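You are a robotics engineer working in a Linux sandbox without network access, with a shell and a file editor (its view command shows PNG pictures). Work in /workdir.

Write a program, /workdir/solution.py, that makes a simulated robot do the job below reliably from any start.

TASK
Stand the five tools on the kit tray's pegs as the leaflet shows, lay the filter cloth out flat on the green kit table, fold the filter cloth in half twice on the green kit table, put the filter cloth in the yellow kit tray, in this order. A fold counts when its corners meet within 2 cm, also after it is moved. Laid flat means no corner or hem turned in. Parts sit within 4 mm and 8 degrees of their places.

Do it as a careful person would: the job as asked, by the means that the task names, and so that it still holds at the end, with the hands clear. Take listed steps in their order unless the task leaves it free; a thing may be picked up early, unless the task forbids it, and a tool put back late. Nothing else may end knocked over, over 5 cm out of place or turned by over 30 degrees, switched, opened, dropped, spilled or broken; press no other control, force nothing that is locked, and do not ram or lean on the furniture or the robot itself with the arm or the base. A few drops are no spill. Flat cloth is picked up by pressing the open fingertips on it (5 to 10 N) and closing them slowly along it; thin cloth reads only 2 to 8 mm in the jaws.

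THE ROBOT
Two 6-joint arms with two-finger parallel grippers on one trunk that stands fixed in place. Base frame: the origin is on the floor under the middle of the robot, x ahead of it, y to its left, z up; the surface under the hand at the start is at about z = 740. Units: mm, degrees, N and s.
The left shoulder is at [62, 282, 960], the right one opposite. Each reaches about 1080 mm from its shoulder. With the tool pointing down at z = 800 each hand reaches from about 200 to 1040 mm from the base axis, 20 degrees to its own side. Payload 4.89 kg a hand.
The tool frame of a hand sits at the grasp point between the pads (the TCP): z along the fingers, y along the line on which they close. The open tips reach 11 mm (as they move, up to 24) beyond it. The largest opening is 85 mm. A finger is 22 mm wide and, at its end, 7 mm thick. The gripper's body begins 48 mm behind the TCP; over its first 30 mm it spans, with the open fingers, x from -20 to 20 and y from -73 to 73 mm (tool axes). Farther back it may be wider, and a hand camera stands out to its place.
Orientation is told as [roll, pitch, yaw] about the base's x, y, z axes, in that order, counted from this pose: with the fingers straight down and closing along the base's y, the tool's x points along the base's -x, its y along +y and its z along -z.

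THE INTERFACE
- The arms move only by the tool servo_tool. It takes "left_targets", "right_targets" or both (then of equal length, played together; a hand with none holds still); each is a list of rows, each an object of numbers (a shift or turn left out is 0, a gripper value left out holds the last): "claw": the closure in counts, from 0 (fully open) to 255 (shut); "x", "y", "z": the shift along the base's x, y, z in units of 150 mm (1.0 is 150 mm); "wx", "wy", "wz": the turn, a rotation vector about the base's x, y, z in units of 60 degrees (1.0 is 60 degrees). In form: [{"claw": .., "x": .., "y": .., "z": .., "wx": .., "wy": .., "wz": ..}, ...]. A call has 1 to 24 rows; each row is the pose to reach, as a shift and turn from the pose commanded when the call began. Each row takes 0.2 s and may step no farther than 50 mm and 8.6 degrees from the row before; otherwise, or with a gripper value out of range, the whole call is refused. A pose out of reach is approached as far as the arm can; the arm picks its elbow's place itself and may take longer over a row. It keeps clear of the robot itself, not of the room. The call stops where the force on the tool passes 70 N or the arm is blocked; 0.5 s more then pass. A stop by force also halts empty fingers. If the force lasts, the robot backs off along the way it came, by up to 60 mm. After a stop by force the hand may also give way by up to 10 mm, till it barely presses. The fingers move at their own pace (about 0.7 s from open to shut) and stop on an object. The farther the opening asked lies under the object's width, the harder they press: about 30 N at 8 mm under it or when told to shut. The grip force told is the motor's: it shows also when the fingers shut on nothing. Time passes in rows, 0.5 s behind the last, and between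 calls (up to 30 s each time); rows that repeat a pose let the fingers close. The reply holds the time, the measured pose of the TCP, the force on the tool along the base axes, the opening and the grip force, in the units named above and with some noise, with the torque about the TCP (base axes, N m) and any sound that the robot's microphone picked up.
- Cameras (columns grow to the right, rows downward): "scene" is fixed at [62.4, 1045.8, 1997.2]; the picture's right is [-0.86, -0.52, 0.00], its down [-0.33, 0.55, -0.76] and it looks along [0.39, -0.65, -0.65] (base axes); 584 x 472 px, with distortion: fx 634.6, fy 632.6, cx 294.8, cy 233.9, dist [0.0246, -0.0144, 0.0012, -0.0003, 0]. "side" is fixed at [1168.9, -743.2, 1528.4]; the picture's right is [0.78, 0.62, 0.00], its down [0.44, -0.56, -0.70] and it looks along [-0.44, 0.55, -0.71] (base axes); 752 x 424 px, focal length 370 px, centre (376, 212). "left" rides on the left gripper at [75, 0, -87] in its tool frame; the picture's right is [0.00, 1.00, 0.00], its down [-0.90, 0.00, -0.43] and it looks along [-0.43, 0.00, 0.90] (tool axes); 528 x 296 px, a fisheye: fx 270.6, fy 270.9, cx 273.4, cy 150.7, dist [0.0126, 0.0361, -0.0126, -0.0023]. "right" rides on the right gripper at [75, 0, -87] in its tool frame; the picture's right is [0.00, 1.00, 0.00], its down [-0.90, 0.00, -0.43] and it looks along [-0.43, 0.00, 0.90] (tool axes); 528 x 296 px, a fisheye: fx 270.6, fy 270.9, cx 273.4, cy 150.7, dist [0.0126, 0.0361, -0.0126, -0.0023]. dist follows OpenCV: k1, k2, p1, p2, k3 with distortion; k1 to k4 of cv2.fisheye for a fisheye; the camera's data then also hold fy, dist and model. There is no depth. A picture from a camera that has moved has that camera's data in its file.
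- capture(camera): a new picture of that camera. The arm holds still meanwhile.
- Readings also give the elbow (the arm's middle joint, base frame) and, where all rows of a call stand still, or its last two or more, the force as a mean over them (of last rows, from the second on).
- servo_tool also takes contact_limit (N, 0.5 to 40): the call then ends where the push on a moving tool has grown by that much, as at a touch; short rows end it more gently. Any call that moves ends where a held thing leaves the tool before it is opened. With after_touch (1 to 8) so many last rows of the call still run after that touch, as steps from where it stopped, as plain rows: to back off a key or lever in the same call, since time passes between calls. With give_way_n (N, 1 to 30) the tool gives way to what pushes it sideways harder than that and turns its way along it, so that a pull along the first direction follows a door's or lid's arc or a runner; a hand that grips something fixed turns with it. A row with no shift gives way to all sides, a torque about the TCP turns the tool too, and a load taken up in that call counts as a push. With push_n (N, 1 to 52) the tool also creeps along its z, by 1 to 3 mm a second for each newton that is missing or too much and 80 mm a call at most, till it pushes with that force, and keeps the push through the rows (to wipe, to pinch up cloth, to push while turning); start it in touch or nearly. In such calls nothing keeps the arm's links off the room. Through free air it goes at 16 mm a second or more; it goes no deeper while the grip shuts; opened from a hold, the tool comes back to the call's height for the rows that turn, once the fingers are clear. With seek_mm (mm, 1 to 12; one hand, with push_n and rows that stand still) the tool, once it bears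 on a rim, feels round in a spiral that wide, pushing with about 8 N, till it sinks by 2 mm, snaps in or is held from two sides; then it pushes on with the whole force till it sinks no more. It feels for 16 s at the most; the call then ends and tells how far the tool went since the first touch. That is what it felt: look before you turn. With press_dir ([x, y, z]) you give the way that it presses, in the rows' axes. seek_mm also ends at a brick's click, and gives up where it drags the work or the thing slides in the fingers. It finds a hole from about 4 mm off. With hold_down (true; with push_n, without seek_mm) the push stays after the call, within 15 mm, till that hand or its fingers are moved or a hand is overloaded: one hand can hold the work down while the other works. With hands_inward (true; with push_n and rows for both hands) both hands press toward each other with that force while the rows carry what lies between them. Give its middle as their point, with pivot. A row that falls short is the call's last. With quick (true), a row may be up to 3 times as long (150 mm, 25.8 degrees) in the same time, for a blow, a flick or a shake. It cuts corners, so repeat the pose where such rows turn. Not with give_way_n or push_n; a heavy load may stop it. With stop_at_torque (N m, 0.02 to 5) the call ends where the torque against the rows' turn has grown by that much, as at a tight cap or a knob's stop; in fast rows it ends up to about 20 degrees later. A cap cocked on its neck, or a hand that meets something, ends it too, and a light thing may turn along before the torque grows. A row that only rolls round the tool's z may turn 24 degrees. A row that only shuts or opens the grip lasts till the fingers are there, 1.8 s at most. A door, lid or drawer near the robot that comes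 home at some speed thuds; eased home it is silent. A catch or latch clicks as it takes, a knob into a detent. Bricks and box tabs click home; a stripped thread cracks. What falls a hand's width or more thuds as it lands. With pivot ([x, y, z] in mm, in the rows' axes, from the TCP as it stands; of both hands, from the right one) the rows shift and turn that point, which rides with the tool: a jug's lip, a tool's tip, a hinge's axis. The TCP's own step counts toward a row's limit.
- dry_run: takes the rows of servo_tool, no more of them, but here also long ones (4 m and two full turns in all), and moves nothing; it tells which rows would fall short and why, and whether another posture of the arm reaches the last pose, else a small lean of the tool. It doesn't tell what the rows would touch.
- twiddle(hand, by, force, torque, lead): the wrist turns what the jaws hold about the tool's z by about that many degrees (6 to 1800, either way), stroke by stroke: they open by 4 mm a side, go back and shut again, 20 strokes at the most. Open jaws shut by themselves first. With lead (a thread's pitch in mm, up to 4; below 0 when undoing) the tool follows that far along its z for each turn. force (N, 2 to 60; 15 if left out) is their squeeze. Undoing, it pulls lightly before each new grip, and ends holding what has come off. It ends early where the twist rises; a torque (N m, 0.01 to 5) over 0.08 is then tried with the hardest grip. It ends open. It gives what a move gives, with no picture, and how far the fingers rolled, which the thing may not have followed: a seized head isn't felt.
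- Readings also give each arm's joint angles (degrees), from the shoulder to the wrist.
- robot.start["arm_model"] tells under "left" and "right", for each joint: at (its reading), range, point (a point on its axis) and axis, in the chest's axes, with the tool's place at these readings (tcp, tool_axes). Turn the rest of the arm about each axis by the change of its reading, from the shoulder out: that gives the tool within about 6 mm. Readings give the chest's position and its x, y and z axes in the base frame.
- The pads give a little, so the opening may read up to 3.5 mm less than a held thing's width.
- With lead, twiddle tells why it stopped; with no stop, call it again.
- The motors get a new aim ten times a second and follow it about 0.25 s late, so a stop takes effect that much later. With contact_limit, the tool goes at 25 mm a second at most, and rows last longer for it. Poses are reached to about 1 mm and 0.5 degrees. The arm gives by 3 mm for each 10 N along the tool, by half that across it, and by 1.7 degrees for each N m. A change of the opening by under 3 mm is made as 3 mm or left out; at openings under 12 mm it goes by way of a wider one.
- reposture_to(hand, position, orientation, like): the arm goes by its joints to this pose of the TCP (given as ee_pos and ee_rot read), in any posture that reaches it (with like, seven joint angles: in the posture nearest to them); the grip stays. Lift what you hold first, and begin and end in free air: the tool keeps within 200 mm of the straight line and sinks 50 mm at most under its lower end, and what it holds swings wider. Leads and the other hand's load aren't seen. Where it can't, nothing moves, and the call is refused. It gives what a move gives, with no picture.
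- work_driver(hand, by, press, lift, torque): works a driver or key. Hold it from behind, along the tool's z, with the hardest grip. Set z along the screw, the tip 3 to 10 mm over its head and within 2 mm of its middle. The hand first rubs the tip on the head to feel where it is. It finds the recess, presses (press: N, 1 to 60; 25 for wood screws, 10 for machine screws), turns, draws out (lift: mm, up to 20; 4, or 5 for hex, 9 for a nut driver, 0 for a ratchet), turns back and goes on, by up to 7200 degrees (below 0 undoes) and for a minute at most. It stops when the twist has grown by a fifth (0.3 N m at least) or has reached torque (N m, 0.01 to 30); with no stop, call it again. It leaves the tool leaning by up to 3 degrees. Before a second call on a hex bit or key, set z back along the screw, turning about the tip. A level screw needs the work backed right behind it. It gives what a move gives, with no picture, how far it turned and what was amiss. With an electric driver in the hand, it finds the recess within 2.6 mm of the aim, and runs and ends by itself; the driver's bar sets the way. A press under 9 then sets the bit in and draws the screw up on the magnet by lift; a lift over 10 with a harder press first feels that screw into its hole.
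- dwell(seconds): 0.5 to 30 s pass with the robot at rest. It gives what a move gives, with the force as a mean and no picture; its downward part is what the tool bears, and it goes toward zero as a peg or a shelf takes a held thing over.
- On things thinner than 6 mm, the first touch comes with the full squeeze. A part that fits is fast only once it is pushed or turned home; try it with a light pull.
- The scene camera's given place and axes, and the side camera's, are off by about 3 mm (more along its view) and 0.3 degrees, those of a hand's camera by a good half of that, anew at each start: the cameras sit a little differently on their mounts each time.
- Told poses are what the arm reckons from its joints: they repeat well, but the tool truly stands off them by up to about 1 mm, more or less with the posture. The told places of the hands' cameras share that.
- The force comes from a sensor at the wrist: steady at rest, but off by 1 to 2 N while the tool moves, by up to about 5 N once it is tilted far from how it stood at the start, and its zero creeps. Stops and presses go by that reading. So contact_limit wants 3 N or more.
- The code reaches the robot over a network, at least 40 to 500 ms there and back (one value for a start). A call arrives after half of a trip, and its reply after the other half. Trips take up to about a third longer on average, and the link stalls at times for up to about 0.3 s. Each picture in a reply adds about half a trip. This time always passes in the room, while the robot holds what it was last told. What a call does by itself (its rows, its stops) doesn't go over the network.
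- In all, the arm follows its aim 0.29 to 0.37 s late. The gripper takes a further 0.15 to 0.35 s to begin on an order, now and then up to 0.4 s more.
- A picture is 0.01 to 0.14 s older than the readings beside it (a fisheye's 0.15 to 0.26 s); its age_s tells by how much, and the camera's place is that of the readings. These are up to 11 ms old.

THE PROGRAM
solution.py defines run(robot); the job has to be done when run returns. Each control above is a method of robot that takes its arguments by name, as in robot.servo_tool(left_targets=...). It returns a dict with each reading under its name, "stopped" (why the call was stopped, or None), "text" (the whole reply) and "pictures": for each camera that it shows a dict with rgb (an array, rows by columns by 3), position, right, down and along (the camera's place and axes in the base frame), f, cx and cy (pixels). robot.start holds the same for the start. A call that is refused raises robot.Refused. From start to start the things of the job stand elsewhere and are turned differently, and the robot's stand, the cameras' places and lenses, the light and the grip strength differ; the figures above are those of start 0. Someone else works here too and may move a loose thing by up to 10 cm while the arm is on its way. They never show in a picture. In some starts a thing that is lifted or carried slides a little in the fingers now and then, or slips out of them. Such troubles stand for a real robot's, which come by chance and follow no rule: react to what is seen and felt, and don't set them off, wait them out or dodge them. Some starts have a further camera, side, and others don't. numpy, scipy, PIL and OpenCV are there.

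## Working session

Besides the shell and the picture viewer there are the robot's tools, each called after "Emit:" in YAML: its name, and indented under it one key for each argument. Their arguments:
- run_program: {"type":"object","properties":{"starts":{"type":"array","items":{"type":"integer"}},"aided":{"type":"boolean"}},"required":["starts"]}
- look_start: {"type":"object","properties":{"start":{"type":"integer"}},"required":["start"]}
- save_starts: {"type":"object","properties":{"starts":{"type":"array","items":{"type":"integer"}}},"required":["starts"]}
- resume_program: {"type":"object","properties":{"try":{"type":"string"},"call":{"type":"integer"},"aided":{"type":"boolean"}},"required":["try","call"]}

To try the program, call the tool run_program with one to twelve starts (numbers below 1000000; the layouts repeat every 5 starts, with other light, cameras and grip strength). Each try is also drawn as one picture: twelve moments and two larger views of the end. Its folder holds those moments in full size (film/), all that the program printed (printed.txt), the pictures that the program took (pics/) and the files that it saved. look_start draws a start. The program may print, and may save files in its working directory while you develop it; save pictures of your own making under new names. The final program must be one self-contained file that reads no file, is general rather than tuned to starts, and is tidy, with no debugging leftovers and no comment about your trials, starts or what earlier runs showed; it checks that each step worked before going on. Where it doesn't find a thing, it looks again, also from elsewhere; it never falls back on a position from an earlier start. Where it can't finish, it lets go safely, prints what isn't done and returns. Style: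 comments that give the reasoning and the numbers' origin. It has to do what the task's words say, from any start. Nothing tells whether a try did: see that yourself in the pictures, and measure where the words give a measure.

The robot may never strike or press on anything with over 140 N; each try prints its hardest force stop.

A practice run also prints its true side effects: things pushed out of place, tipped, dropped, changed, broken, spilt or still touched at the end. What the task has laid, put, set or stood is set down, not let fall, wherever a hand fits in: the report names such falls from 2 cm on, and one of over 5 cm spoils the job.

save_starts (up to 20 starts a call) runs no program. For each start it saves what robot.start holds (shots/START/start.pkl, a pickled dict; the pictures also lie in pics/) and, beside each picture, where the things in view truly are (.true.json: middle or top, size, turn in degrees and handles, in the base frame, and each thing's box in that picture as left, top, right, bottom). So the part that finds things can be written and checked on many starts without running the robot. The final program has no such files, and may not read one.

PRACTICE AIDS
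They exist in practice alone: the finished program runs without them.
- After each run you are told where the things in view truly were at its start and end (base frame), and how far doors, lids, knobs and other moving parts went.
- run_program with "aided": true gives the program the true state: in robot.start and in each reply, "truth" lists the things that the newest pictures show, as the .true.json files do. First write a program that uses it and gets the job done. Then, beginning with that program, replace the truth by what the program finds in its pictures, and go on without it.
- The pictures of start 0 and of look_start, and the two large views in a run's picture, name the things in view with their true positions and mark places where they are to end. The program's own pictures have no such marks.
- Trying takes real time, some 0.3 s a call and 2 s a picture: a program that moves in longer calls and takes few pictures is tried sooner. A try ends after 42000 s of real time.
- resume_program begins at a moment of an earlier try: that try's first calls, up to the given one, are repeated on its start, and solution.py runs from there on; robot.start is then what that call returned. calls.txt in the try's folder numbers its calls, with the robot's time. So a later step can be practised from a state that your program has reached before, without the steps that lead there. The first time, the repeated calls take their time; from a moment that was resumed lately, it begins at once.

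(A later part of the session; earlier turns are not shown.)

```bash
cd /workdir && cat src/10_base.py src/20_vision.py
```

```text
import collections
import itertools

import cv2
import numpy as np
from scipy import ndimage, optimize, sparse
from scipy.sparse import csgraph
from scipy.spatial.transform import Rotation

# --------------------------------------------------------------------------
# The robot: geometry, moves and pictures.  Units: mm, degrees, N.
# --------------------------------------------------------------------------
HANDS = ("left", "right")
SIDE = {"left": 1.0, "right": -1.0}
OTHER = {"left": "right", "right": "left"}
UP = np.array([0.0, 0.0, 1.0])
TABLE_Z = 740.0
# Link lengths, as robot.start["arm_model"] gives them.
ARM_BASE = np.array([60.0, 420.0, 960.0])
UPPER_ARM, FOREARM, WRIST_SIDE, WRIST_LINK, WRIST_TO_TCP = 425.0, 392.0, 134.0, 100.0, 242.0
# The tool's axes at orientation [0, 0, 0], and the hand camera in the tool's frame.
TOOL_AXES = np.diag([-1.0, 1.0, -1.0])
CAMERA_IN_TOOL = np.array([75.0, 0.0, -87.0])
CAMERA_AXES = np.array([[0.0, 1.0, 0.0], [-0.903, 0.0, -0.43], [-0.43, 0.0, 0.903]])
MAX_GAP = 85.2


class Trouble(Exception):
    """A step did not work out; the caller looks again and retries."""


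class Beyond(Trouble):
    """A thing is out of sight or of reach, which trying again will hardly mend."""


def unit(v):
    v = np.asarray(v, float)
    return v / max(np.linalg.norm(v), 1e-9)


def dist(a, b):
    return float(np.linalg.norm(np.subtract(a, b)))


def heading(angle):
    return np.array([np.cos(np.radians(angle)), np.sin(np.radians(angle))])


def bearing(v):
    return float(np.degrees(np.arctan2(v[1], v[0])))


def left_of(v):
    return np.array([-v[1], v[0]])


def wrap(angle, period=360.0):
    return (angle + period / 2) % period - period / 2


def above(xy, height):
    """The point that lies so high over the table."""
    return np.array([xy[0], xy[1], TABLE_Z + height])


def facing(yaw, lean=0.0, toward=None):
    """Fingers down and yawed, then swung by `lean` to point toward a bearing."""
    axis = -left_of(heading(yaw if toward is None else toward))
    return (Rotation.from_rotvec(np.r_[axis, 0.0] * lean, degrees=True)
            * Rotation.from_euler("z", yaw, degrees=True))


def yawed(angle):
    return Rotation.from_euler("z", angle, degrees=True)


def yaw_of(rot):
    """A hand's yaw, read off the line on which its fingers close."""
    return wrap(bearing(rot.apply([0.0, 1.0, 0.0])) - 90)


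def between(first, second, share):
    """The pose (position, rotation) part of the way from one pose to another."""
    turn = (second[1] * first[1].inv()).as_rotvec()
    return first[0] + (second[0] - first[0]) * share, Rotation.from_rotvec(turn * share) * first[1]


def poses_along(way):
    """The poses through some waypoints, at most 25 mm and 12 degrees apart."""
    for first, second in zip(way, way[1:]):
        steps = max(dist(first[0], second[0]) / 25, np.degrees((second[1] * first[1].inv()).magnitude()) / 12)
        for share in np.linspace(0, 1, 2 + int(steps)):
            yield between(first, second, share)


def tool_axes(rot):
    return rot.as_matrix() @ TOOL_AXES


def tip_reach(gap):
    """How far the tips stand beyond the TCP: they swing on 57 mm links, 11 mm open to 24 shut."""
    return 24.0 - 57.0 + np.sqrt(57.0 ** 2 - (gap / 2 - 6.3) ** 2)


def arm_base(hand):
    return ARM_BASE * [1.0, SIDE[hand], 1.0]


def outward(hand, point):
    """The bearing of a point from the arm's own base."""
    return bearing(np.asarray(point)[:2] - arm_base(hand)[:2])


def reach_margin(hand, pos, rot):
    """By how many mm the arm, elbow up, is short of being stretched; below 0 if it can't get there."""
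    axes = tool_axes(rot)
    wrist = pos - WRIST_TO_TCP * axes[:, 2] - arm_base(hand)
    radius = np.hypot(wrist[0], wrist[1])
    if radius < 2 * WRIST_SIDE:
        return -1000.0
    ahead = heading(bearing(wrist) + SIDE[hand] * np.degrees(np.arcsin(WRIST_SIDE / radius)))
    across = np.r_[left_of(ahead), 0.0]
    link = np.cross(axes[:, 2], across)
    roll = np.degrees(np.arctan2(link @ axes[:, 1], -link @ axes[:, 0]))
    # Stay 20 degrees off the wrist's singularity and inside the last joint's 175 degrees.
    if np.linalg.norm(link) < 0.34 or abs(roll) > 168:
        return -1000.0
    joint = wrist - WRIST_LINK * unit(link)
    return UPPER_ARM + FOREARM - float(np.hypot(joint[:2] @ ahead, joint[2]))


def within_reach(hand, pos, rot, margin=6.0):
    """The rotation, leaned away from the arm's base by as little as it takes to reach pos."""
    axis = np.r_[-left_of(heading(outward(hand, pos))), 0.0]
    leaning = (Rotation.from_rotvec(axis * lean, degrees=True) * rot for lean in range(0, 70, 2))
    return next((r for r in leaning if reach_margin(hand, pos, r) > margin), rot)


class Rig:
    """The two arms, commanded in absolute poses."""

    def __init__(self, robot):
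        self.robot = robot
        self.state = robot.start
        # Rows count from the pose last commanded, so that is kept here.
        self.aim = {hand: (self.pos(hand), self.rot(hand)) for hand in HANDS}
        self.mount_error = {hand: np.zeros(6) for hand in HANDS}

    def pos(self, hand):
        return np.array(self.state[hand + "_ee_pos"], float)

    def rot(self, hand):
        return Rotation.from_euler("xyz", self.state[hand + "_ee_rot"], degrees=True)

    def gap(self, hand):
        return float(self.state[hand + "_finger_gap"])

    def force(self, hand):
        return np.array(self.state[hand + "_contact_force"], float)

    def picture(self, hand):
        return Picture(self.robot.capture(camera=hand)["pictures"][hand], self.gap(hand), self.mount_error[hand])

    def play(self, rows, **options):
        """Run rows of (position, rotation, opening or None) per hand; gives why they stopped, or None."""
        for first in range(0, len(next(iter(rows.values()))), 24):
            targets = {}
            for hand, poses in rows.items():
                origin, turned = self.aim[hand]
                targets[hand + "_targets"] = part = []
                for pos, rot, gap in poses[first:first + 24]:
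                    step = np.r_[(pos - origin) / 150.0, (rot * turned.inv()).as_rotvec(degrees=True) / 60.0]
                    part.append(dict(zip(("x", "y", "z", "wx", "wy", "wz"), map(float, step))))
                    if gap is not None:
                        part[-1]["claw"] = float(np.clip(255.0 * (1.0 - gap / MAX_GAP), 0.0, 255.0))
            self.state = self.robot.servo_tool(**targets, **options)
            stopped = self.state["stopped"]
            for hand, poses in rows.items():
                pos, rot, _ = poses[first:first + 24][-1]
                # After a stop, a press or a row that fell short, the robot aims at where it stands.
                miss = dist(pos, self.pos(hand)) + 60 * (rot * self.rot(hand).inv()).magnitude()
                give = 1.5 + 0.6 * np.linalg.norm(self.force(hand))
                lost = self.state["stopped"] or miss > give or "push_n" in options
                self.aim[hand] = (self.pos(hand), self.rot(hand)) if lost else (pos, rot)
                if miss > 15 and "push_n" not in options:
                    stopped = stopped or f"the {hand} hand fell short"
            if stopped:
                return stopped
        return None

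    def follow(self, paths, speed=240.0, gap=None, **options):
        """Take each hand through its (position, rotation) waypoints, the hands in step."""
        rows = {hand: [] for hand in paths}
        last = {hand: self.aim[hand] for hand in paths}
        most_turn = 24.0 if options.get("quick") else 8.2
        for stage in zip(*paths.values()):
            goals = {hand: (np.asarray(pos, float), rot) for hand, (pos, rot) in zip(paths, stage)}
            count = int(np.ceil(max(max(dist(pos, last[hand][0]) / (0.2 * speed),
                                        np.degrees((rot * last[hand][1].inv()).magnitude()) / most_turn)
                                    for hand, (pos, rot) in goals.items()) - 1e-6))
            for hand, goal in goals.items():
                rows[hand] += [(*between(last[hand], goal, i / count), gap) for i in range(1, count + 1)]
            last = goals
        rows = {hand: poses or [(*last[hand], gap)] for hand, poses in rows.items()}
        return self.play(rows, **options)

    def move(self, hand, pos, rot=None, **options):
        return self.follow({hand: [(pos, self.aim[hand][1] if rot is None else rot)]}, **options)

    def shift(self, hand, by, **options):
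        return self.move(hand, self.aim[hand][0] + by, **options)

    def jaws(self, gaps):
        """Open or shut fingers; such a row lasts until they are there."""
        self.play({hand: [(*self.aim[hand], gap)] for hand, gap in gaps.items()})


# --------------------------------------------------------------------------
# Seeing: only the hand cameras are used, since the others stand anywhere.
# --------------------------------------------------------------------------
HIDDEN, GREEN, BLUE, ORANGE, YELLOW, DARK, GREY, BEIGE = range(8)
TABLE_RGB = np.array([92.0, 162.0, 132.0])


class Picture:
    """A hand camera's picture, with the camera's model and a colour class for each pixel."""

    def __init__(self, data, gap, mount_error=np.zeros(6)):
        self.rgb = np.ascontiguousarray(data["rgb"], dtype=np.uint8)
        self.told_origin = np.array(data["position"], float)
        self.told_axes = np.array([data["right"], data["down"], data["along"]], float)
        self.focal = np.array([data["f"], data.get("fy", data["f"])], float)
        self.centre = np.array([data["cx"], data["cy"]], float)
        # The lens as a table: a ray's angle off the axis against its radius in the picture.
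        self.angles = np.linspace(0.0, 1.45, 400)
        k = np.array(data.get("dist", np.zeros(5)), float)
        if data.get("model") == "fisheye":
            self.radii = self.angles * np.polyval([k[3], k[2], k[1], k[0], 1.0], self.angles ** 2)
        else:
            flat = np.tan(self.angles)
            self.radii = np.maximum.accumulate(flat * np.polyval([k[-1], k[1], k[0], 1.0], flat ** 2))
        self.remount(mount_error)
        self.tint = self._balanced()
        self.classes = self._classified(gap)

    def remount(self, error):
        """Correct the told pose by a shift (mm) and a turn (degrees) in the camera's own axes."""
        self.origin = self.told_origin + error[:3] @ self.told_axes
        self.axes = Rotation.from_rotvec(error[3:], degrees=True).as_matrix() @ self.told_axes

    def _pixels(self, local):
        side = np.maximum(np.hypot(local[..., 0], local[..., 1]), 1e-9)
        radius = np.interp(np.arctan2(side, local[..., 2]), self.angles, self.radii)
        return local[..., :2] * (radius / side)[..., None] * self.focal + self.centre

    def project(self, points):
        """Pixels of base-frame points; those beside or behind the camera land outside the picture."""
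        return self._pixels((np.asarray(points, float) - self.origin) @ self.axes.T)

    def rays(self, pixels):
        flat = (np.asarray(pixels, float) - self.centre) / self.focal
        radius = np.maximum(np.linalg.norm(flat, axis=-1), 1e-9)
        angle = np.interp(radius, self.radii, self.angles)
        return np.concatenate([flat * (np.sin(angle) / radius)[..., None], np.cos(angle)[..., None]], -1) @ self.axes

    def on_level(self, pixels, height):
        """Where the rays through these pixels meet the level so high over the table."""
        rays = self.rays(pixels)
        length = (TABLE_Z + height - self.origin[2]) / np.minimum(rays[..., 2], -1e-3)
        return (self.origin + rays * length[..., None])[..., :2]

    def sample(self, image, points, smooth=False):
        """The image's values at a grid of base-frame points; 0 outside the picture."""
        return cv2.remap(image, self.project(points).astype(np.float32), None,
                         cv2.INTER_LINEAR if smooth else cv2.INTER_NEAREST)

    def _balanced(self):
        """Exposure and colour cast are taken out by scaling the table top to its usual green."""
        soft = cv2.GaussianBlur(self.rgb.astype(np.float32), (0, 0), 0.7)
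        r, g, b = np.moveaxis(soft, -1, 0)
        table = (g > 1.25 * r) & (g > 1.03 * b) & (b > 1.05 * r) & (g > 50)
        if table.sum() < 1500:
            return soft
        lit = table & (g >= np.median(g[table]))
        gain = TABLE_RGB / np.median(soft[lit], axis=0)
        # Cameras also differ in saturation, which is no cast: the cast is put right only in part.
        return soft * (gain[1] * np.clip(gain / gain[1], 0.88, 1.14) ** 0.5).astype(np.float32)

    def _classified(self, gap):
        r, g, b = np.moveaxis(self.tint, -1, 0)
        classes = np.where((r > 1.04 * b) | (g > 175), BEIGE, GREY).astype(np.uint8)
        classes[(b < 0.5 * g) & (r > 0.9 * g)] = YELLOW
        classes[(g > 1.22 * r) & (g > 0.95 * b)] = GREEN
        classes[(self.tint.max(axis=-1) < 50) | ((self.tint.max(axis=-1) < 74) & (g - r < 25))] = DARK
        classes[(r > 1.55 * g + 8) & (r > b)] = ORANGE
        classes[(b > 1.12 * g + 8) & (b > 1.45 * r + 8)] = BLUE
        # The fingers: pad, its bracket and the link down to the body, as (x, from y, to y, z).
        tip = tip_reach(gap)
        half = gap / 2
        levels = [(13, half - 2.5, half + 10.5, tip + 2), (14, half - 2.5, half + 18, tip - 18),
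                  (15, half - 2.5, half + 22, tip - 38), (20, half - 2, half + 33, tip - 47), (20, 8, half / 2 + 50, -52)]
        for sign, pair in itertools.product((1, -1), zip(levels, levels[1:])):
            corners = np.array([(sx * x, sign * y, z) for x, *ys, z in pair for y in ys for sx in (1, -1)])
            pixels = self._pixels((corners - CAMERA_IN_TOOL) @ CAMERA_AXES.T)
            cv2.fillConvexPoly(classes, cv2.convexHull(np.round(pixels).astype(np.int32)), HIDDEN)
        return classes

    def patches(self, colours, least):
        """The pixels (column, row) of each patch of these colours, the largest first."""
        mask = cv2.morphologyEx(np.isin(self.classes, colours).astype(np.uint8), cv2.MORPH_OPEN, np.ones((3, 3)))
        _, labels, stats, _ = cv2.connectedComponentsWithStats(mask)
        order = 1 + np.argsort(-stats[1:, cv2.CC_STAT_AREA])
        return [np.argwhere(labels == i)[:, ::-1] for i in order if stats[i, cv2.CC_STAT_AREA] >= least]


def loft(*levels):
    """A solid as rings of points, from (height, half length, half width, corner radius) levels."""
    angle = np.radians(np.concatenate([np.linspace(0.01, 89.99, 6) + 90 * i for i in range(4)]))
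    way = np.stack([np.cos(angle), np.sin(angle)], -1)
    return np.array([np.c_[np.sign(way) * [a - r, b - r] + way * r, np.full(len(way), z)] for z, a, b, r in levels])


def resting(rings, place):
    """Rotation and foot of a solid on the table.

    A place is (x, y, yaw); that of a fallen tool goes on with its tilt, its spin and how high it is propped up.
    """
    x, y, yaw, tilt, spin, propped = np.r_[place, 0.0, 0.0, 0.0][:6]
    rot = Rotation.from_euler("ZYZ", [yaw, tilt, spin], degrees=True).as_matrix()
    return rot, np.array([x, y, TABLE_Z + abs(propped) - (rings @ rot[2]).min()])


def silhouette(picture, rings):
    """A solid's outline, filled, at twice the picture's resolution, and the colour classes there."""
    pixels = picture.project(rings)
    size = picture.classes.shape[::-1]
    low = np.clip(np.floor(pixels.min(axis=(0, 1))).astype(int) - 6, 0, np.subtract(size, 1))
    high = np.clip(np.ceil(pixels.max(axis=(0, 1))).astype(int) + 7, low + 1, size)
    classes = cv2.resize(picture.classes[low[1]:high[1], low[0]:high[0]], None, fx=2, fy=2,
                         interpolation=cv2.INTER_NEAREST)
    mask = np.zeros_like(classes)
    fine = np.round(((pixels - low) * 2 + 0.5) * 8).astype(np.int32)
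    for i in range(len(fine) - 1):
        cv2.fillConvexPoly(mask, cv2.convexHull(fine[i:i + 2].reshape(-1, 2)), 1, shift=3)
    return mask, classes


def class_counts(mask, classes):
    return cv2.calcHist([classes], [0], mask, [8], [0, 8]).ravel()


def climb(score, start, steps, rounds):
    """Maximise by trying steps along each axis, halving them each round."""
    best = np.array(start, float)
    value = score(best)
    for scale in 0.5 ** np.arange(rounds):
        for _ in range(8):
            before = value
            for step in np.diag(steps)[np.flatnonzero(steps)] * scale:
                for trial in (best + step, best - step):
                    trial_value = score(trial)
                    if trial_value > value:
                        best, value = trial, trial_value
                        break
            if value == before:
                break
    return best


class Thing:
    """A rigid thing that is known by its shape and its colours."""

    def __init__(self, name, rings, colours, marks):
        self.name = name
        self.rings = rings
        self.height = rings[-1, 0, 2]
        self.half = rings.max(axis=(0, 1))[:2]
        self.round = abs(rings[-1, :, 0].max() - rings[-1, :, 1].max()) < 1
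        self.colours = list(colours)
        # Marks: (colours, least share of the outline that they fill).
        self.marks = marks
        self.weights = np.full(8, -0.5)
        self.weights[[HIDDEN, GREEN]] = 0.0, -1.0
        self.weights[self.colours] = 1.0
        self.place = None

    def solid(self, place, floor=0.0):
        rot, foot = resting(self.rings, place)
        return self.rings @ rot.T + foot + floor * UP

    def fit(self, pictures, place, step=8.0, rounds=6, floor=0.0):
        """The place nearby at which the outline covers most of the thing's colours and least else."""
        def score(trial):
            solid = self.solid(trial, floor)
            return sum(class_counts(*silhouette(picture, solid)) @ self.weights for picture in pictures)
        spin = 0.0 if self.round else min(3.0, 60.0 / self.half.max())
        steps = [1.0, 1.0, spin] if len(place) == 3 else [1.0, 1.0, 1.0, 0.5, spin, 0.5 * (len(pictures) > 1)]
        return climb(score, place, step * np.array(steps), rounds)

    def match(self, pictures, solid):
        """Near 1 where the thing's colours fill this solid's outlines and end there; 0 or less if not."""
        inside, around = np.zeros(8), np.zeros(8)
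        for picture in pictures:
            mask, classes = silhouette(picture, solid)
            inside += class_counts(mask, classes)
            around += class_counts(cv2.dilate(mask, np.ones((19, 19))) - cv2.dilate(mask, np.ones((7, 7))), classes)
        inside[HIDDEN] = around[HIDDEN] = 0.0
        if inside.sum() < 800 or any(inside[colours].sum() < share * inside.sum() for colours, share in self.marks):
            return 0.0
        return inside[self.colours].sum() / inside.sum() - around[self.colours].sum() / max(around.sum(), 1.0)


class Tool(Thing):
    """A tool, with the height at which it is gripped and its width there."""

    def __init__(self, name, levels, colours, marks, grip_height, grip_width):
        # All tools begin with the same socket, 37 mm wide and 32 mm high.
        levels = [level if len(level) == 4 else (*level, level[1], level[1]) for level in [(0, 18.6), (32, 18.3), *levels]]
        super().__init__(name, loft(*levels), colours, marks)
        self.grip_height = grip_height
        self.grip_width = grip_width


def make_tools():
    """The tools in the leaflet's order, which is also that of their pegs from left to right.

    The shapes are measured from side views; a flat mouth lies along the tool's own x.
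    """
    return [
        Tool("crevice tool", [(57, 16.8, 5, 5), (135, 14.8, 4.6, 4.5)], [DARK], [([DARK], 0.7)], 108, 14),
        Tool("blower cone", [(78, 7.2), (104, 4.8)], [ORANGE], [([ORANGE], 0.6)], 100, 15),
        Tool("dusting brush", [(52, 25), (76, 27.3)], [DARK, BEIGE], [([DARK], 0.15), ([BEIGE], 0.15)], 70, 54),
        Tool("stepped adaptor", [(34, 16), (50, 15.7), (52, 13.5), (66, 13.2), (68, 11), (82, 10.8)],
             [BLUE, DARK], [([BLUE], 0.55)], 60, 28),
        Tool("upholstery tool", [(52, 23, 13, 10), (74, 32, 8.5, 4)], [GREY, ORANGE, DARK],
             [([GREY, ORANGE], 0.35), ([GREY], 0.15)], 78, 29),
    ]
```

```bash
cd /workdir && cat src/30_world.py
```

```text
# --------------------------------------------------------------------------
# The bench: what stands where, and how the hands get about without touching it.
# --------------------------------------------------------------------------
# The tray's own x points from the cloth's compartment to the pegs; measured from close pictures.
PEGS = np.array([(113.0, y) for y in (100.0, 55.7, 2.0, -51.4, -97.3)])
PEG_TOP, TRAY_FLOOR, TRAY_WALL = 25.5, 4.0, 30.0
COMPARTMENT, COMPARTMENT_HALF = np.array([-43.0, 0.0]), np.array([110.0, 123.0])
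# The green mat ends this far short of the table's edge.
RIM = 4.0
# Places from which the hands look over the table (TCP x, y, height), nearest first.
LOOKOUTS = [{"left": (730, 200, 290), "right": (730, -420, 290)},
            {"left": (770, 380, 270), "right": (700, -90, 270)},
            {"left": (690, 40, 250), "right": (770, -560, 270)}]
PARKED = {"left": (above((580, 460), 250), facing(0)), "right": (above((600, -520), 250), facing(0))}
# All of the table top that the arms can reach, as a grid.
GRID_STEP = 6.0
GRID = np.stack(np.meshgrid(np.arange(480, 1200, GRID_STEP), np.arange(-860, 660, GRID_STEP), indexing="ij"), -1)


def level(points, height):
    """Points of the table top, raised to a height."""
    points = np.asarray(points, float)
    return np.concatenate([points, np.full(points.shape[:-1] + (1,), TABLE_Z + height)], -1)


def from_frame(place, points):
    ahead = heading(place[2])
    return np.asarray(place[:2]) + np.asarray(points) @ np.array([ahead, left_of(ahead)])


def box_distance(place, half, points):
    """Distance of points from a rectangle on the table, or a disc if `half` is one number; negative inside."""
    if np.ndim(half) == 0:
        return np.linalg.norm(points - np.asarray(place[:2]), axis=-1) - half
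    ahead = heading(place[2])
    beyond = np.abs((points - np.asarray(place[:2])) @ np.array([ahead, left_of(ahead)]).T) - half
    return np.linalg.norm(np.maximum(beyond, 0.0), axis=-1) + np.minimum(beyond.max(axis=-1), 0.0)


def hand_spheres(pos, rot, gap):
    """Centres and radii of spheres that stand for fingers, links, body, camera and wrist."""
    tip, half = tip_reach(gap), gap / 2
    finger = [(6, half + 3.5, tip - 4, 5), (6, half + 6, tip - 22, 8), (4, half + 12, tip - 42, 14),
              (0, half / 2 + 36, -48, 18), (0, 42, -72, 22)]
    parts = np.array([(sx * x, sy * y, z, r) for x, y, z, r in finger for sx in (1, -1) for sy in (1, -1)]
                     + [(0, 0, -70, 22), (0, 0, -115, 40), (0, 0, -170, 45), (0, 0, -242, 60), (82, 0, -101, 26)])
    return pos + parts[:, :3] @ tool_axes(rot).T, parts[:, 3]


def clearance(obstacles, centres, radii):
    """The least distance between spheres and upright boxes (place, half size, height)."""
    least = 1000.0
    for place, half, height in obstacles:
        aside = box_distance(place, half, centres[:, :2])
        over = centres[:, 2] - TABLE_Z - height
        apart = np.hypot(np.maximum(aside, 0), np.maximum(over, 0)) + np.minimum(np.maximum(aside, over), 0)
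        least = min(least, float((apart - radii).min()))
    return least


def find_peg(picture, guess, reach=9.0):
    """The middle of the peg top near a guess, or None.  The top is a bright disc, 27 mm wide."""
    span = np.arange(-reach - 20, reach + 20.1, 0.5)
    patch = np.asarray(guess) + np.stack(np.meshgrid(span, span, indexing="ij"), -1)
    light = picture.sample(np.ascontiguousarray(picture.tint[..., 1]), level(patch, PEG_TOP), smooth=True)
    yellow = picture.sample(picture.classes, level(patch, PEG_TOP)) == YELLOW
    radius = np.hypot(*np.meshgrid(*[np.arange(-18, 18.1, 0.5)] * 2))
    disc, ring = radius < 13, (radius > 15) & (radius < 18)
    contrast = cv2.filter2D(np.log(light + 20), -1, disc / disc.sum() - ring / ring.sum())
    contrast[cv2.filter2D(yellow.astype(np.float32), -1, (radius < 15) / (radius < 15).sum()) < 0.97] = 0
    contrast[np.linalg.norm(patch - guess, axis=-1) > reach] = 0
    peak = np.unravel_index(contrast.argmax(), contrast.shape)
    if contrast[peak] < 0.1:
        return None
    # Along each ray the top ends where it first gets a tenth darker; a circle is fitted to these ends.
    ways = np.array([heading(a) for a in range(0, 360, 6)])
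    radii = np.arange(8, 19, 0.2)
    rays = ndimage.map_coordinates(light, np.moveaxis(peak + 2 * ways[:, None] * radii[:, None], -1, 0), order=1)
    darker = rays < 0.9 * np.median(rays[:, :8])
    ends = (ways * radii[darker.argmax(axis=1)][:, None])[darker.any(axis=1)]
    if len(ends) < 30:
        return None
    circle = optimize.least_squares(lambda c: np.linalg.norm(ends - c[:2], axis=1) - c[2], [0, 0, 13.5],
                                    loss="soft_l1", f_scale=0.5)
    good = 11.5 < circle.x[2] < 16 and np.median(np.abs(circle.fun)) < 0.8
    return patch[peak] + circle.x[:2] if good else None


class Bench:
    """What is known of the table and the things on it."""

    def __init__(self, rig):
        self.rig = rig
        self.tools = make_tools()
        self.tray = Thing("kit tray", loft((0, 157, 127, 2), (TRAY_WALL, 157, 127, 2)), [YELLOW], [([YELLOW], 0.3)])
        self.bin = Thing("cloth bin", loft((0, 110, 135, 2), (45, 110, 135, 2)), [BLUE], [([BLUE], 0.2)])
        self.front = None
        self.top = None
        self.green = np.zeros(GRID.shape[:2], bool)
        self.heap = None
        self.gauged = False

    # ---- getting about ----

    def obstacles(self, but=None):
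        boxes = [] if self.heap is None else [self.heap]
        for thing in [self.tray, self.bin, *self.tools]:
            if thing is but or thing.place is None:
                continue
            if thing not in self.tools:
                for side in np.array([(1, 0), (-1, 0), (0, 1), (0, -1)]):
                    wall = np.r_[from_frame(thing.place, side * (thing.half - 3)), thing.place[2]]
                    boxes.append((wall, np.where(side, 3.0, thing.half), thing.height))
                if thing is self.tray:
                    row = np.r_[from_frame(thing.place, (PEGS[0, 0], 0)), thing.place[2]]
                    boxes.append((row, thing.half - (PEGS[0, 0], 0), PEG_TOP))
            elif len(thing.place) == 3:
                boxes.append((thing.place, thing.half[0] if thing.round else thing.half, thing.height + TRAY_FLOOR))
            else:
                middle = from_frame(thing.place, [thing.height / 2, 0])
                boxes.append((np.r_[middle, thing.place[2]], np.array([thing.height / 2, thing.half[0]]), 56.0))
        return boxes

    def room(self, points, but=None):
        """How far points of the table top are from the nearest thing."""
        boxes = [(box.place, box.half, 0) for box in (self.tray, self.bin) if box.place is not None]
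        return np.min([box_distance(place, half, np.asarray(points)) for place, half, _ in boxes + self.obstacles(but)], axis=0)

    def route(self, hand, pos, rot, lowest=0.0):
        """Waypoints to a pose: up, across at the lowest height that clears everything, and down."""
        start, turned = self.rig.aim[hand]
        pos = np.asarray(pos, float)
        middle = (start + pos) / 2
        # The wrist must not roll through its end stop, which lies opposite the arm's own bearing.
        rolls = [wrap(bearing(tool_axes(r)[:, 1]) - 90 - outward(hand, p) - 10 * SIDE[hand])
                 for p, r in ((start, turned), (pos, rot))]
        if abs(rolls[0] - rolls[1]) > 150:
            halfway = facing(outward(hand, middle) + 10 * SIDE[hand] + np.mean(rolls))
        else:
            halfway = between((start, turned), (pos, rot), 0.5)[1]
        obstacles, gap = self.obstacles(), self.rig.gap(hand)
        for height in np.arange(max(lowest, 70.0), max(lowest, 190.0) + 1, 20.0):
            way = [(above(p, max(p[2] - TABLE_Z, height)), r) for p, r in ((start, turned), (middle, halfway), (pos, rot))]
            if all(clearance(obstacles, *hand_spheres(p, r, gap)) > 14 for p, r in poses_along(way)):
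                break
        return [(p, within_reach(hand, p, r, 3.0)) for p, r in way] + [(pos, rot)]

    def low_way(self, start, goal, tool):
        """Spots, 24 mm apart, that lead a tool round the other things and keep it off the table's edge."""
        radius = min(tool.half.max(), 28.0)
        inland = ndimage.distance_transform_edt(self.top) * GRID_STEP
        toll = 1 + np.clip(130 - inland, 0, None) ** 2 / 500 + 500.0 * (GRID[..., 0] > max(start[0], goal[0]) + 60)
        for place, half, height in self.obstacles(but=tool):
            apart = box_distance(place, half, GRID) - radius
            toll += (height / 45) ** 2 * (np.clip(40 - apart, 0, 35) ** 2 / 700 + 8.0 * (apart < 6))
        index = np.arange(toll.size).reshape(toll.shape)
        pairs = [(index[:-1], index[1:]), (index[:, :-1], index[:, 1:]),
                 (index[:-1, :-1], index[1:, 1:]), (index[:-1, 1:], index[1:, :-1])]
        first, second = (np.concatenate([pair[i].ravel() for pair in pairs]) for i in (0, 1))
        cells, toll = GRID.reshape(-1, 2), toll.ravel()
        cost = np.linalg.norm(cells[first] - cells[second], axis=1) * (toll[first] + toll[second])
        here, there = (np.linalg.norm(cells - p[:2], axis=1).argmin() for p in (start, goal))
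        graph = sparse.coo_matrix((cost, (first, second)), shape=(len(cells), len(cells)))
        _, onward = csgraph.dijkstra(graph, directed=False, indices=there, return_predecessors=True)
        way = [here]
        while way[-1] != there:
            way.append(onward[way[-1]])
        line = ndimage.uniform_filter1d(np.vstack([start[:2], start[:2], cells[way[1:-1]], goal, goal]), 3, axis=0)
        run = np.r_[0.0, np.linalg.norm(np.diff(line, axis=0), axis=1).cumsum()]
        marks = np.linspace(0.0, run[-1], 2 + int(run[-1] / 24))
        return np.stack([np.interp(marks, run, column) for column in line.T], -1)

    def travel(self, goals, gap=None, lowest=0.0):
        """Take empty hands to poses."""
        goals = {hand: goal for hand, goal in goals.items()
                 if dist(goal[0], self.rig.aim[hand][0]) > 0.3 or (goal[1] * self.rig.aim[hand][1].inv()).magnitude() > 0.01}
        if goals:
            stopped = self.rig.follow({hand: self.route(hand, *goal, lowest) for hand, goal in goals.items()}, gap=gap)
            if stopped:
                raise Trouble(stopped)

    def park(self, hand):
        self.travel({hand: PARKED[hand]})

    def travel_alone(self, hand, pos, rot, gap=MAX_GAP, lowest=0.0):
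        """Take one hand to a pose and the other out of its way."""
        other = OTHER[hand]
        if dist(self.rig.aim[other][0][:2], pos[:2]) < 300 and dist(self.rig.aim[hand][0][:2], pos[:2]) < 250:
            self.park(other)
        self.travel({hand: (pos, rot), other: PARKED[other]}, gap, lowest)

    # ---- finding things ----

    def look_over(self, count):
        """Pictures of the table from so many lookouts per hand."""
        pictures = []
        for spots in LOOKOUTS[:count]:
            self.travel({hand: (above(spot, spot[2]), facing(0, -10)) for hand, spot in spots.items()}, MAX_GAP, 190)
            pictures += [self.rig.picture(hand) for hand in HANDS]
        return pictures

    def survey(self, count=2):
        """Find the table's outline, the tray, the bin and the tools afresh."""
        pictures = self.look_over(count)
        seen = np.array([picture.sample(picture.classes, level(GRID, 0)) for picture in pictures])
        self.green |= ndimage.binary_opening((seen == GREEN).any(axis=0), iterations=2)
        labels, _ = ndimage.label(self.green)
        cells = np.argwhere(labels == 1 + np.bincount(labels.ravel(), minlength=2)[1:].argmax())
        if len(cells) < 2000:
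            raise Trouble("the green table is not in sight")
        hull = cv2.convexHull(cells[:, ::-1].astype(np.int32))
        self.top = cv2.fillConvexPoly(np.zeros(labels.shape, np.uint8), hull, 1) > 0
        # The mat begins, on average, half a cell before its first cell.
        middle = np.abs(GRID[0, :, 1] + 100) < 300
        self.front = float(np.mean(GRID[self.top.argmax(axis=0)[middle], 0, 0])) - RIM - GRID_STEP / 2
        self.bin.place = self.find_box(self.bin, pictures)
        tray = self.find_box(self.tray, pictures)
        if tray is None:
            raise Trouble("the kit tray is not in sight")
        if tray is not self.tray.place:
            self.tray.place, self.gauged = tray, False
        for tool in self.tools:
            tool.place = self.find_tool(tool, pictures)
        self.heap = self.find_heap(pictures)
        return pictures

    def find_heap(self, pictures):
        """A box round the heaped cloth: beige that hides the table, nearer to the bin than the leaflet is."""
        seen = np.array([picture.sample(picture.classes, level(GRID, 30.0)) for picture in pictures])
        covered = (seen == BEIGE).any(axis=0) & ~np.isin(seen, [GREEN, BLUE]).any(axis=0) & self.top
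        labels, count = ndimage.label(ndimage.binary_opening(covered, iterations=2))
        patches = [cells for cells in (GRID[labels == i + 1] for i in range(count)) if len(cells) > 120]
        if not patches or self.bin.place is None:
            return None
        cells = min(patches, key=lambda cells: dist(cells.mean(axis=0), self.bin.place[:2]))
        middle, size, yaw = cv2.minAreaRect(cells.astype(np.float32))
        return np.r_[middle, yaw], np.array(size) / 2, 90.0

    def find_box(self, box, pictures):
        """A box covers the cells at which no picture shows the table, neither at its foot nor at its rim."""
        seen = np.array([p.sample(p.classes, level(GRID, h)) for p in pictures for h in (0.0, box.height)])
        table = (seen == GREEN).any(axis=0)
        coloured = np.isin(seen, box.colours).any(axis=0) & ~table & self.top
        labels, _ = ndimage.label(ndimage.binary_closing(coloured, iterations=2))
        cells = GRID[labels == 1 + np.bincount(labels.ravel(), minlength=2)[1:].argmax()]
        if len(cells) < 300:
            return None
        middle, _, yaw = cv2.minAreaRect(cells.astype(np.float32))
        near = np.linalg.norm(GRID - middle, axis=-1) < 300
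        points, votes = GRID[near], (1.0 * coloured - table)[near]

        def score(place):
            return np.clip(0.5 - box_distance(place, box.half, points) / GRID_STEP, 0, 1) @ votes
        place = max((climb(score, [*middle, yaw + turn], [16, 16, 8], 6) for turn in (0, 90)), key=score)
        # A box that is seen only in part fits in more ways than one: it stays where it was if that fits as well.
        if box.place is not None and score(box.place) > 0.93 * score(place):
            return box.place
        return np.r_[place[:2], wrap(place[2], 180)]

    def candidates(self, tool, pictures, heights):
        """Patches of the table over which, at these heights, the pictures show only the tool's colours."""
        seen = np.array([picture.sample(picture.classes, level(GRID, h)) for picture in pictures for h in heights])
        # One cell's leeway, as the cameras are off by a few mm and the crevice tool is thin.
        fitting = ndimage.binary_dilation(np.isin(seen, tool.colours), np.ones((1, 3, 3))).sum(axis=0)
        likely = (fitting >= 0.8 * (seen != HIDDEN).sum(axis=0)) & np.isin(seen, tool.marks[0][0]).any(axis=0)
        likely &= self.top & (np.linalg.norm(np.abs(GRID) - ARM_BASE[:2], axis=-1) < 1150)
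        if BLUE in tool.colours and self.bin.place is not None:
            likely &= box_distance(self.bin.place, self.bin.half, GRID) > 12
        labels, count = ndimage.label(likely)
        patches = [GRID[labels == i + 1] for i in range(count)]
        return sorted((cells for cells in patches if 3 <= len(cells) <= 500), key=len, reverse=True)[:6]

    def floor(self, xy):
        """The height of what a thing stands on there."""
        for box, height in ((self.tray, TRAY_FLOOR), (self.bin, 8.0)):
            if box.place is not None and box_distance(box.place, box.half, np.asarray(xy[:2])) < 0:
                return height
        return 0.0

    def find_tool(self, tool, pictures):
        """The place, standing or fallen, that explains the pictures best; None if none does."""
        def tried(guess, rounds):
            floor = self.floor(guess)
            views = sorted((p for p in pictures if p.sample(p.classes, level([[guess[:2]]], 20))[0, 0] != HIDDEN),
                           key=lambda p: dist(p.origin, above(guess, 0)))[:2]
            place = tool.fit(views, guess, rounds=rounds, floor=floor)
            solid = tool.solid(place, floor)
            # A sliver that peeps out from behind a finger proves nothing.
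            shown = max((np.mean(p.sample(p.classes, solid) != HIDDEN) for p in views), default=0.0)
            return tool.match(views, solid) * min(shown / 0.7, 1.0), place

        if tool.place is not None:
            quality, place = tried(tool.place, 5)
            if quality > 0.8:
                return place
        found = [] if tool.place is None else [(quality, place)]
        found += [tried([*cells.mean(axis=0), yaw], 3)
                  for cells in self.candidates(tool, pictures, tool.height * np.array([0.15, 0.45, 0.75]))
                  for yaw in ((0,) if tool.round else (0, 90))]
        quality, place = max(found, key=lambda item: item[0], default=(0.0, None))
        if quality < 0.8:
            for cells in self.candidates(tool, pictures, [18.0]):
                middle = cells.mean(axis=0)
                lengthwise = bearing(np.linalg.svd(cells - middle, full_matrices=False)[2][0])
                for turn in (0, 90, 180, 270) if len(cells) > 25 else ():
                    foot = middle - 0.45 * tool.height * heading(lengthwise + turn)
                    worth, fallen = tried([*foot, lengthwise + turn, 90, 90, 0], 3)
                    found.append((worth - 0.05, fallen))
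            quality, place = max(found, key=lambda item: item[0], default=(0.0, None))
        return tried(place, 6)[1] if quality > 0.6 else None

    def gauge_tray(self):
        """Place the tray by its pegs, seen with the wrist at three rolls.

        The camera's mounting error turns with the wrist and the pegs don't, so both come out.
        """
        height = 190 if any(tool.place is not None and self.floor(tool.place) for tool in self.tools) else 120
        for flip in (0, 180):
            place = self.tray.place + [0, 0, flip]
            sights = []
            for roll in (-80, 0, 90):
                pos = above(from_frame(place, PEGS[2]) + 25 * heading(self.tray.place[2] + roll), height)
                self.travel_alone("right", pos, within_reach("right", pos, facing(self.tray.place[2] + roll)))
                picture = self.rig.picture("right")
                for peg in PEGS:
                    found = find_peg(picture, from_frame(place, peg), 14.0)
                    if found is not None:
                        sights.append((picture, picture.project(above(found, PEG_TOP)), peg))
            if len(sights) >= 6:
                break
        else:
            raise Trouble("the pegs are not in sight")

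        def misfit(unknown):
            errors = [unknown[3:6] / 2.0, unknown[6:] / 0.2]
            for picture, pixel, peg in sights:
                picture.remount(unknown[3:])
                errors.append((picture.on_level(pixel, PEG_TOP) - from_frame(unknown[:3], peg)) / 0.4)
            return np.concatenate(errors)
        solved = optimize.least_squares(misfit, np.r_[place, np.zeros(6)], loss="soft_l1").x
        self.tray.place, self.rig.mount_error["right"] = solved[:3], solved[3:]
        self.gauged = True

    def gauge_bin(self):
        """Place the bin anew, once the cloth no longer hides it."""
        if self.bin.place is not None:
            pictures = []
            for aside in (70, -70):
                pos = above((min(self.bin.place[0] - 120, 800.0), self.bin.place[1] + aside), 250)
                self.travel({"left": (pos, within_reach("left", pos, facing(0)))}, 0.0)
                pictures.append(self.rig.picture("left"))
            before, self.bin.place = self.bin.place, None
            found = self.find_box(self.bin, pictures)
            self.bin.place = before if found is None else found

    def gauge_front(self, picture):
        """Place the table's front edge more finely, by a picture from above it."""
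        xs, ys = self.front + np.arange(-15, 25, 0.5), picture.origin[1] + np.arange(-200, 201, 5.0)
        seen = picture.sample(picture.classes, level(np.stack(np.meshgrid(xs, ys, indexing="ij"), -1), 0))
        plain = (seen[0] != HIDDEN) & (seen[0] != GREEN) & (seen[-10:] == GREEN).all(axis=0)
        if plain.sum() > 10:
            self.front = float(np.median(xs[(seen[:, plain] == GREEN).argmax(axis=0)])) - RIM

    def peg(self, tool):
        return from_frame(self.tray.place, PEGS[self.tools.index(tool)])

    def on_peg(self, tool):
        return tool.place is not None and len(tool.place) == 3 and dist(tool.place[:2], self.peg(tool)) < 12
```

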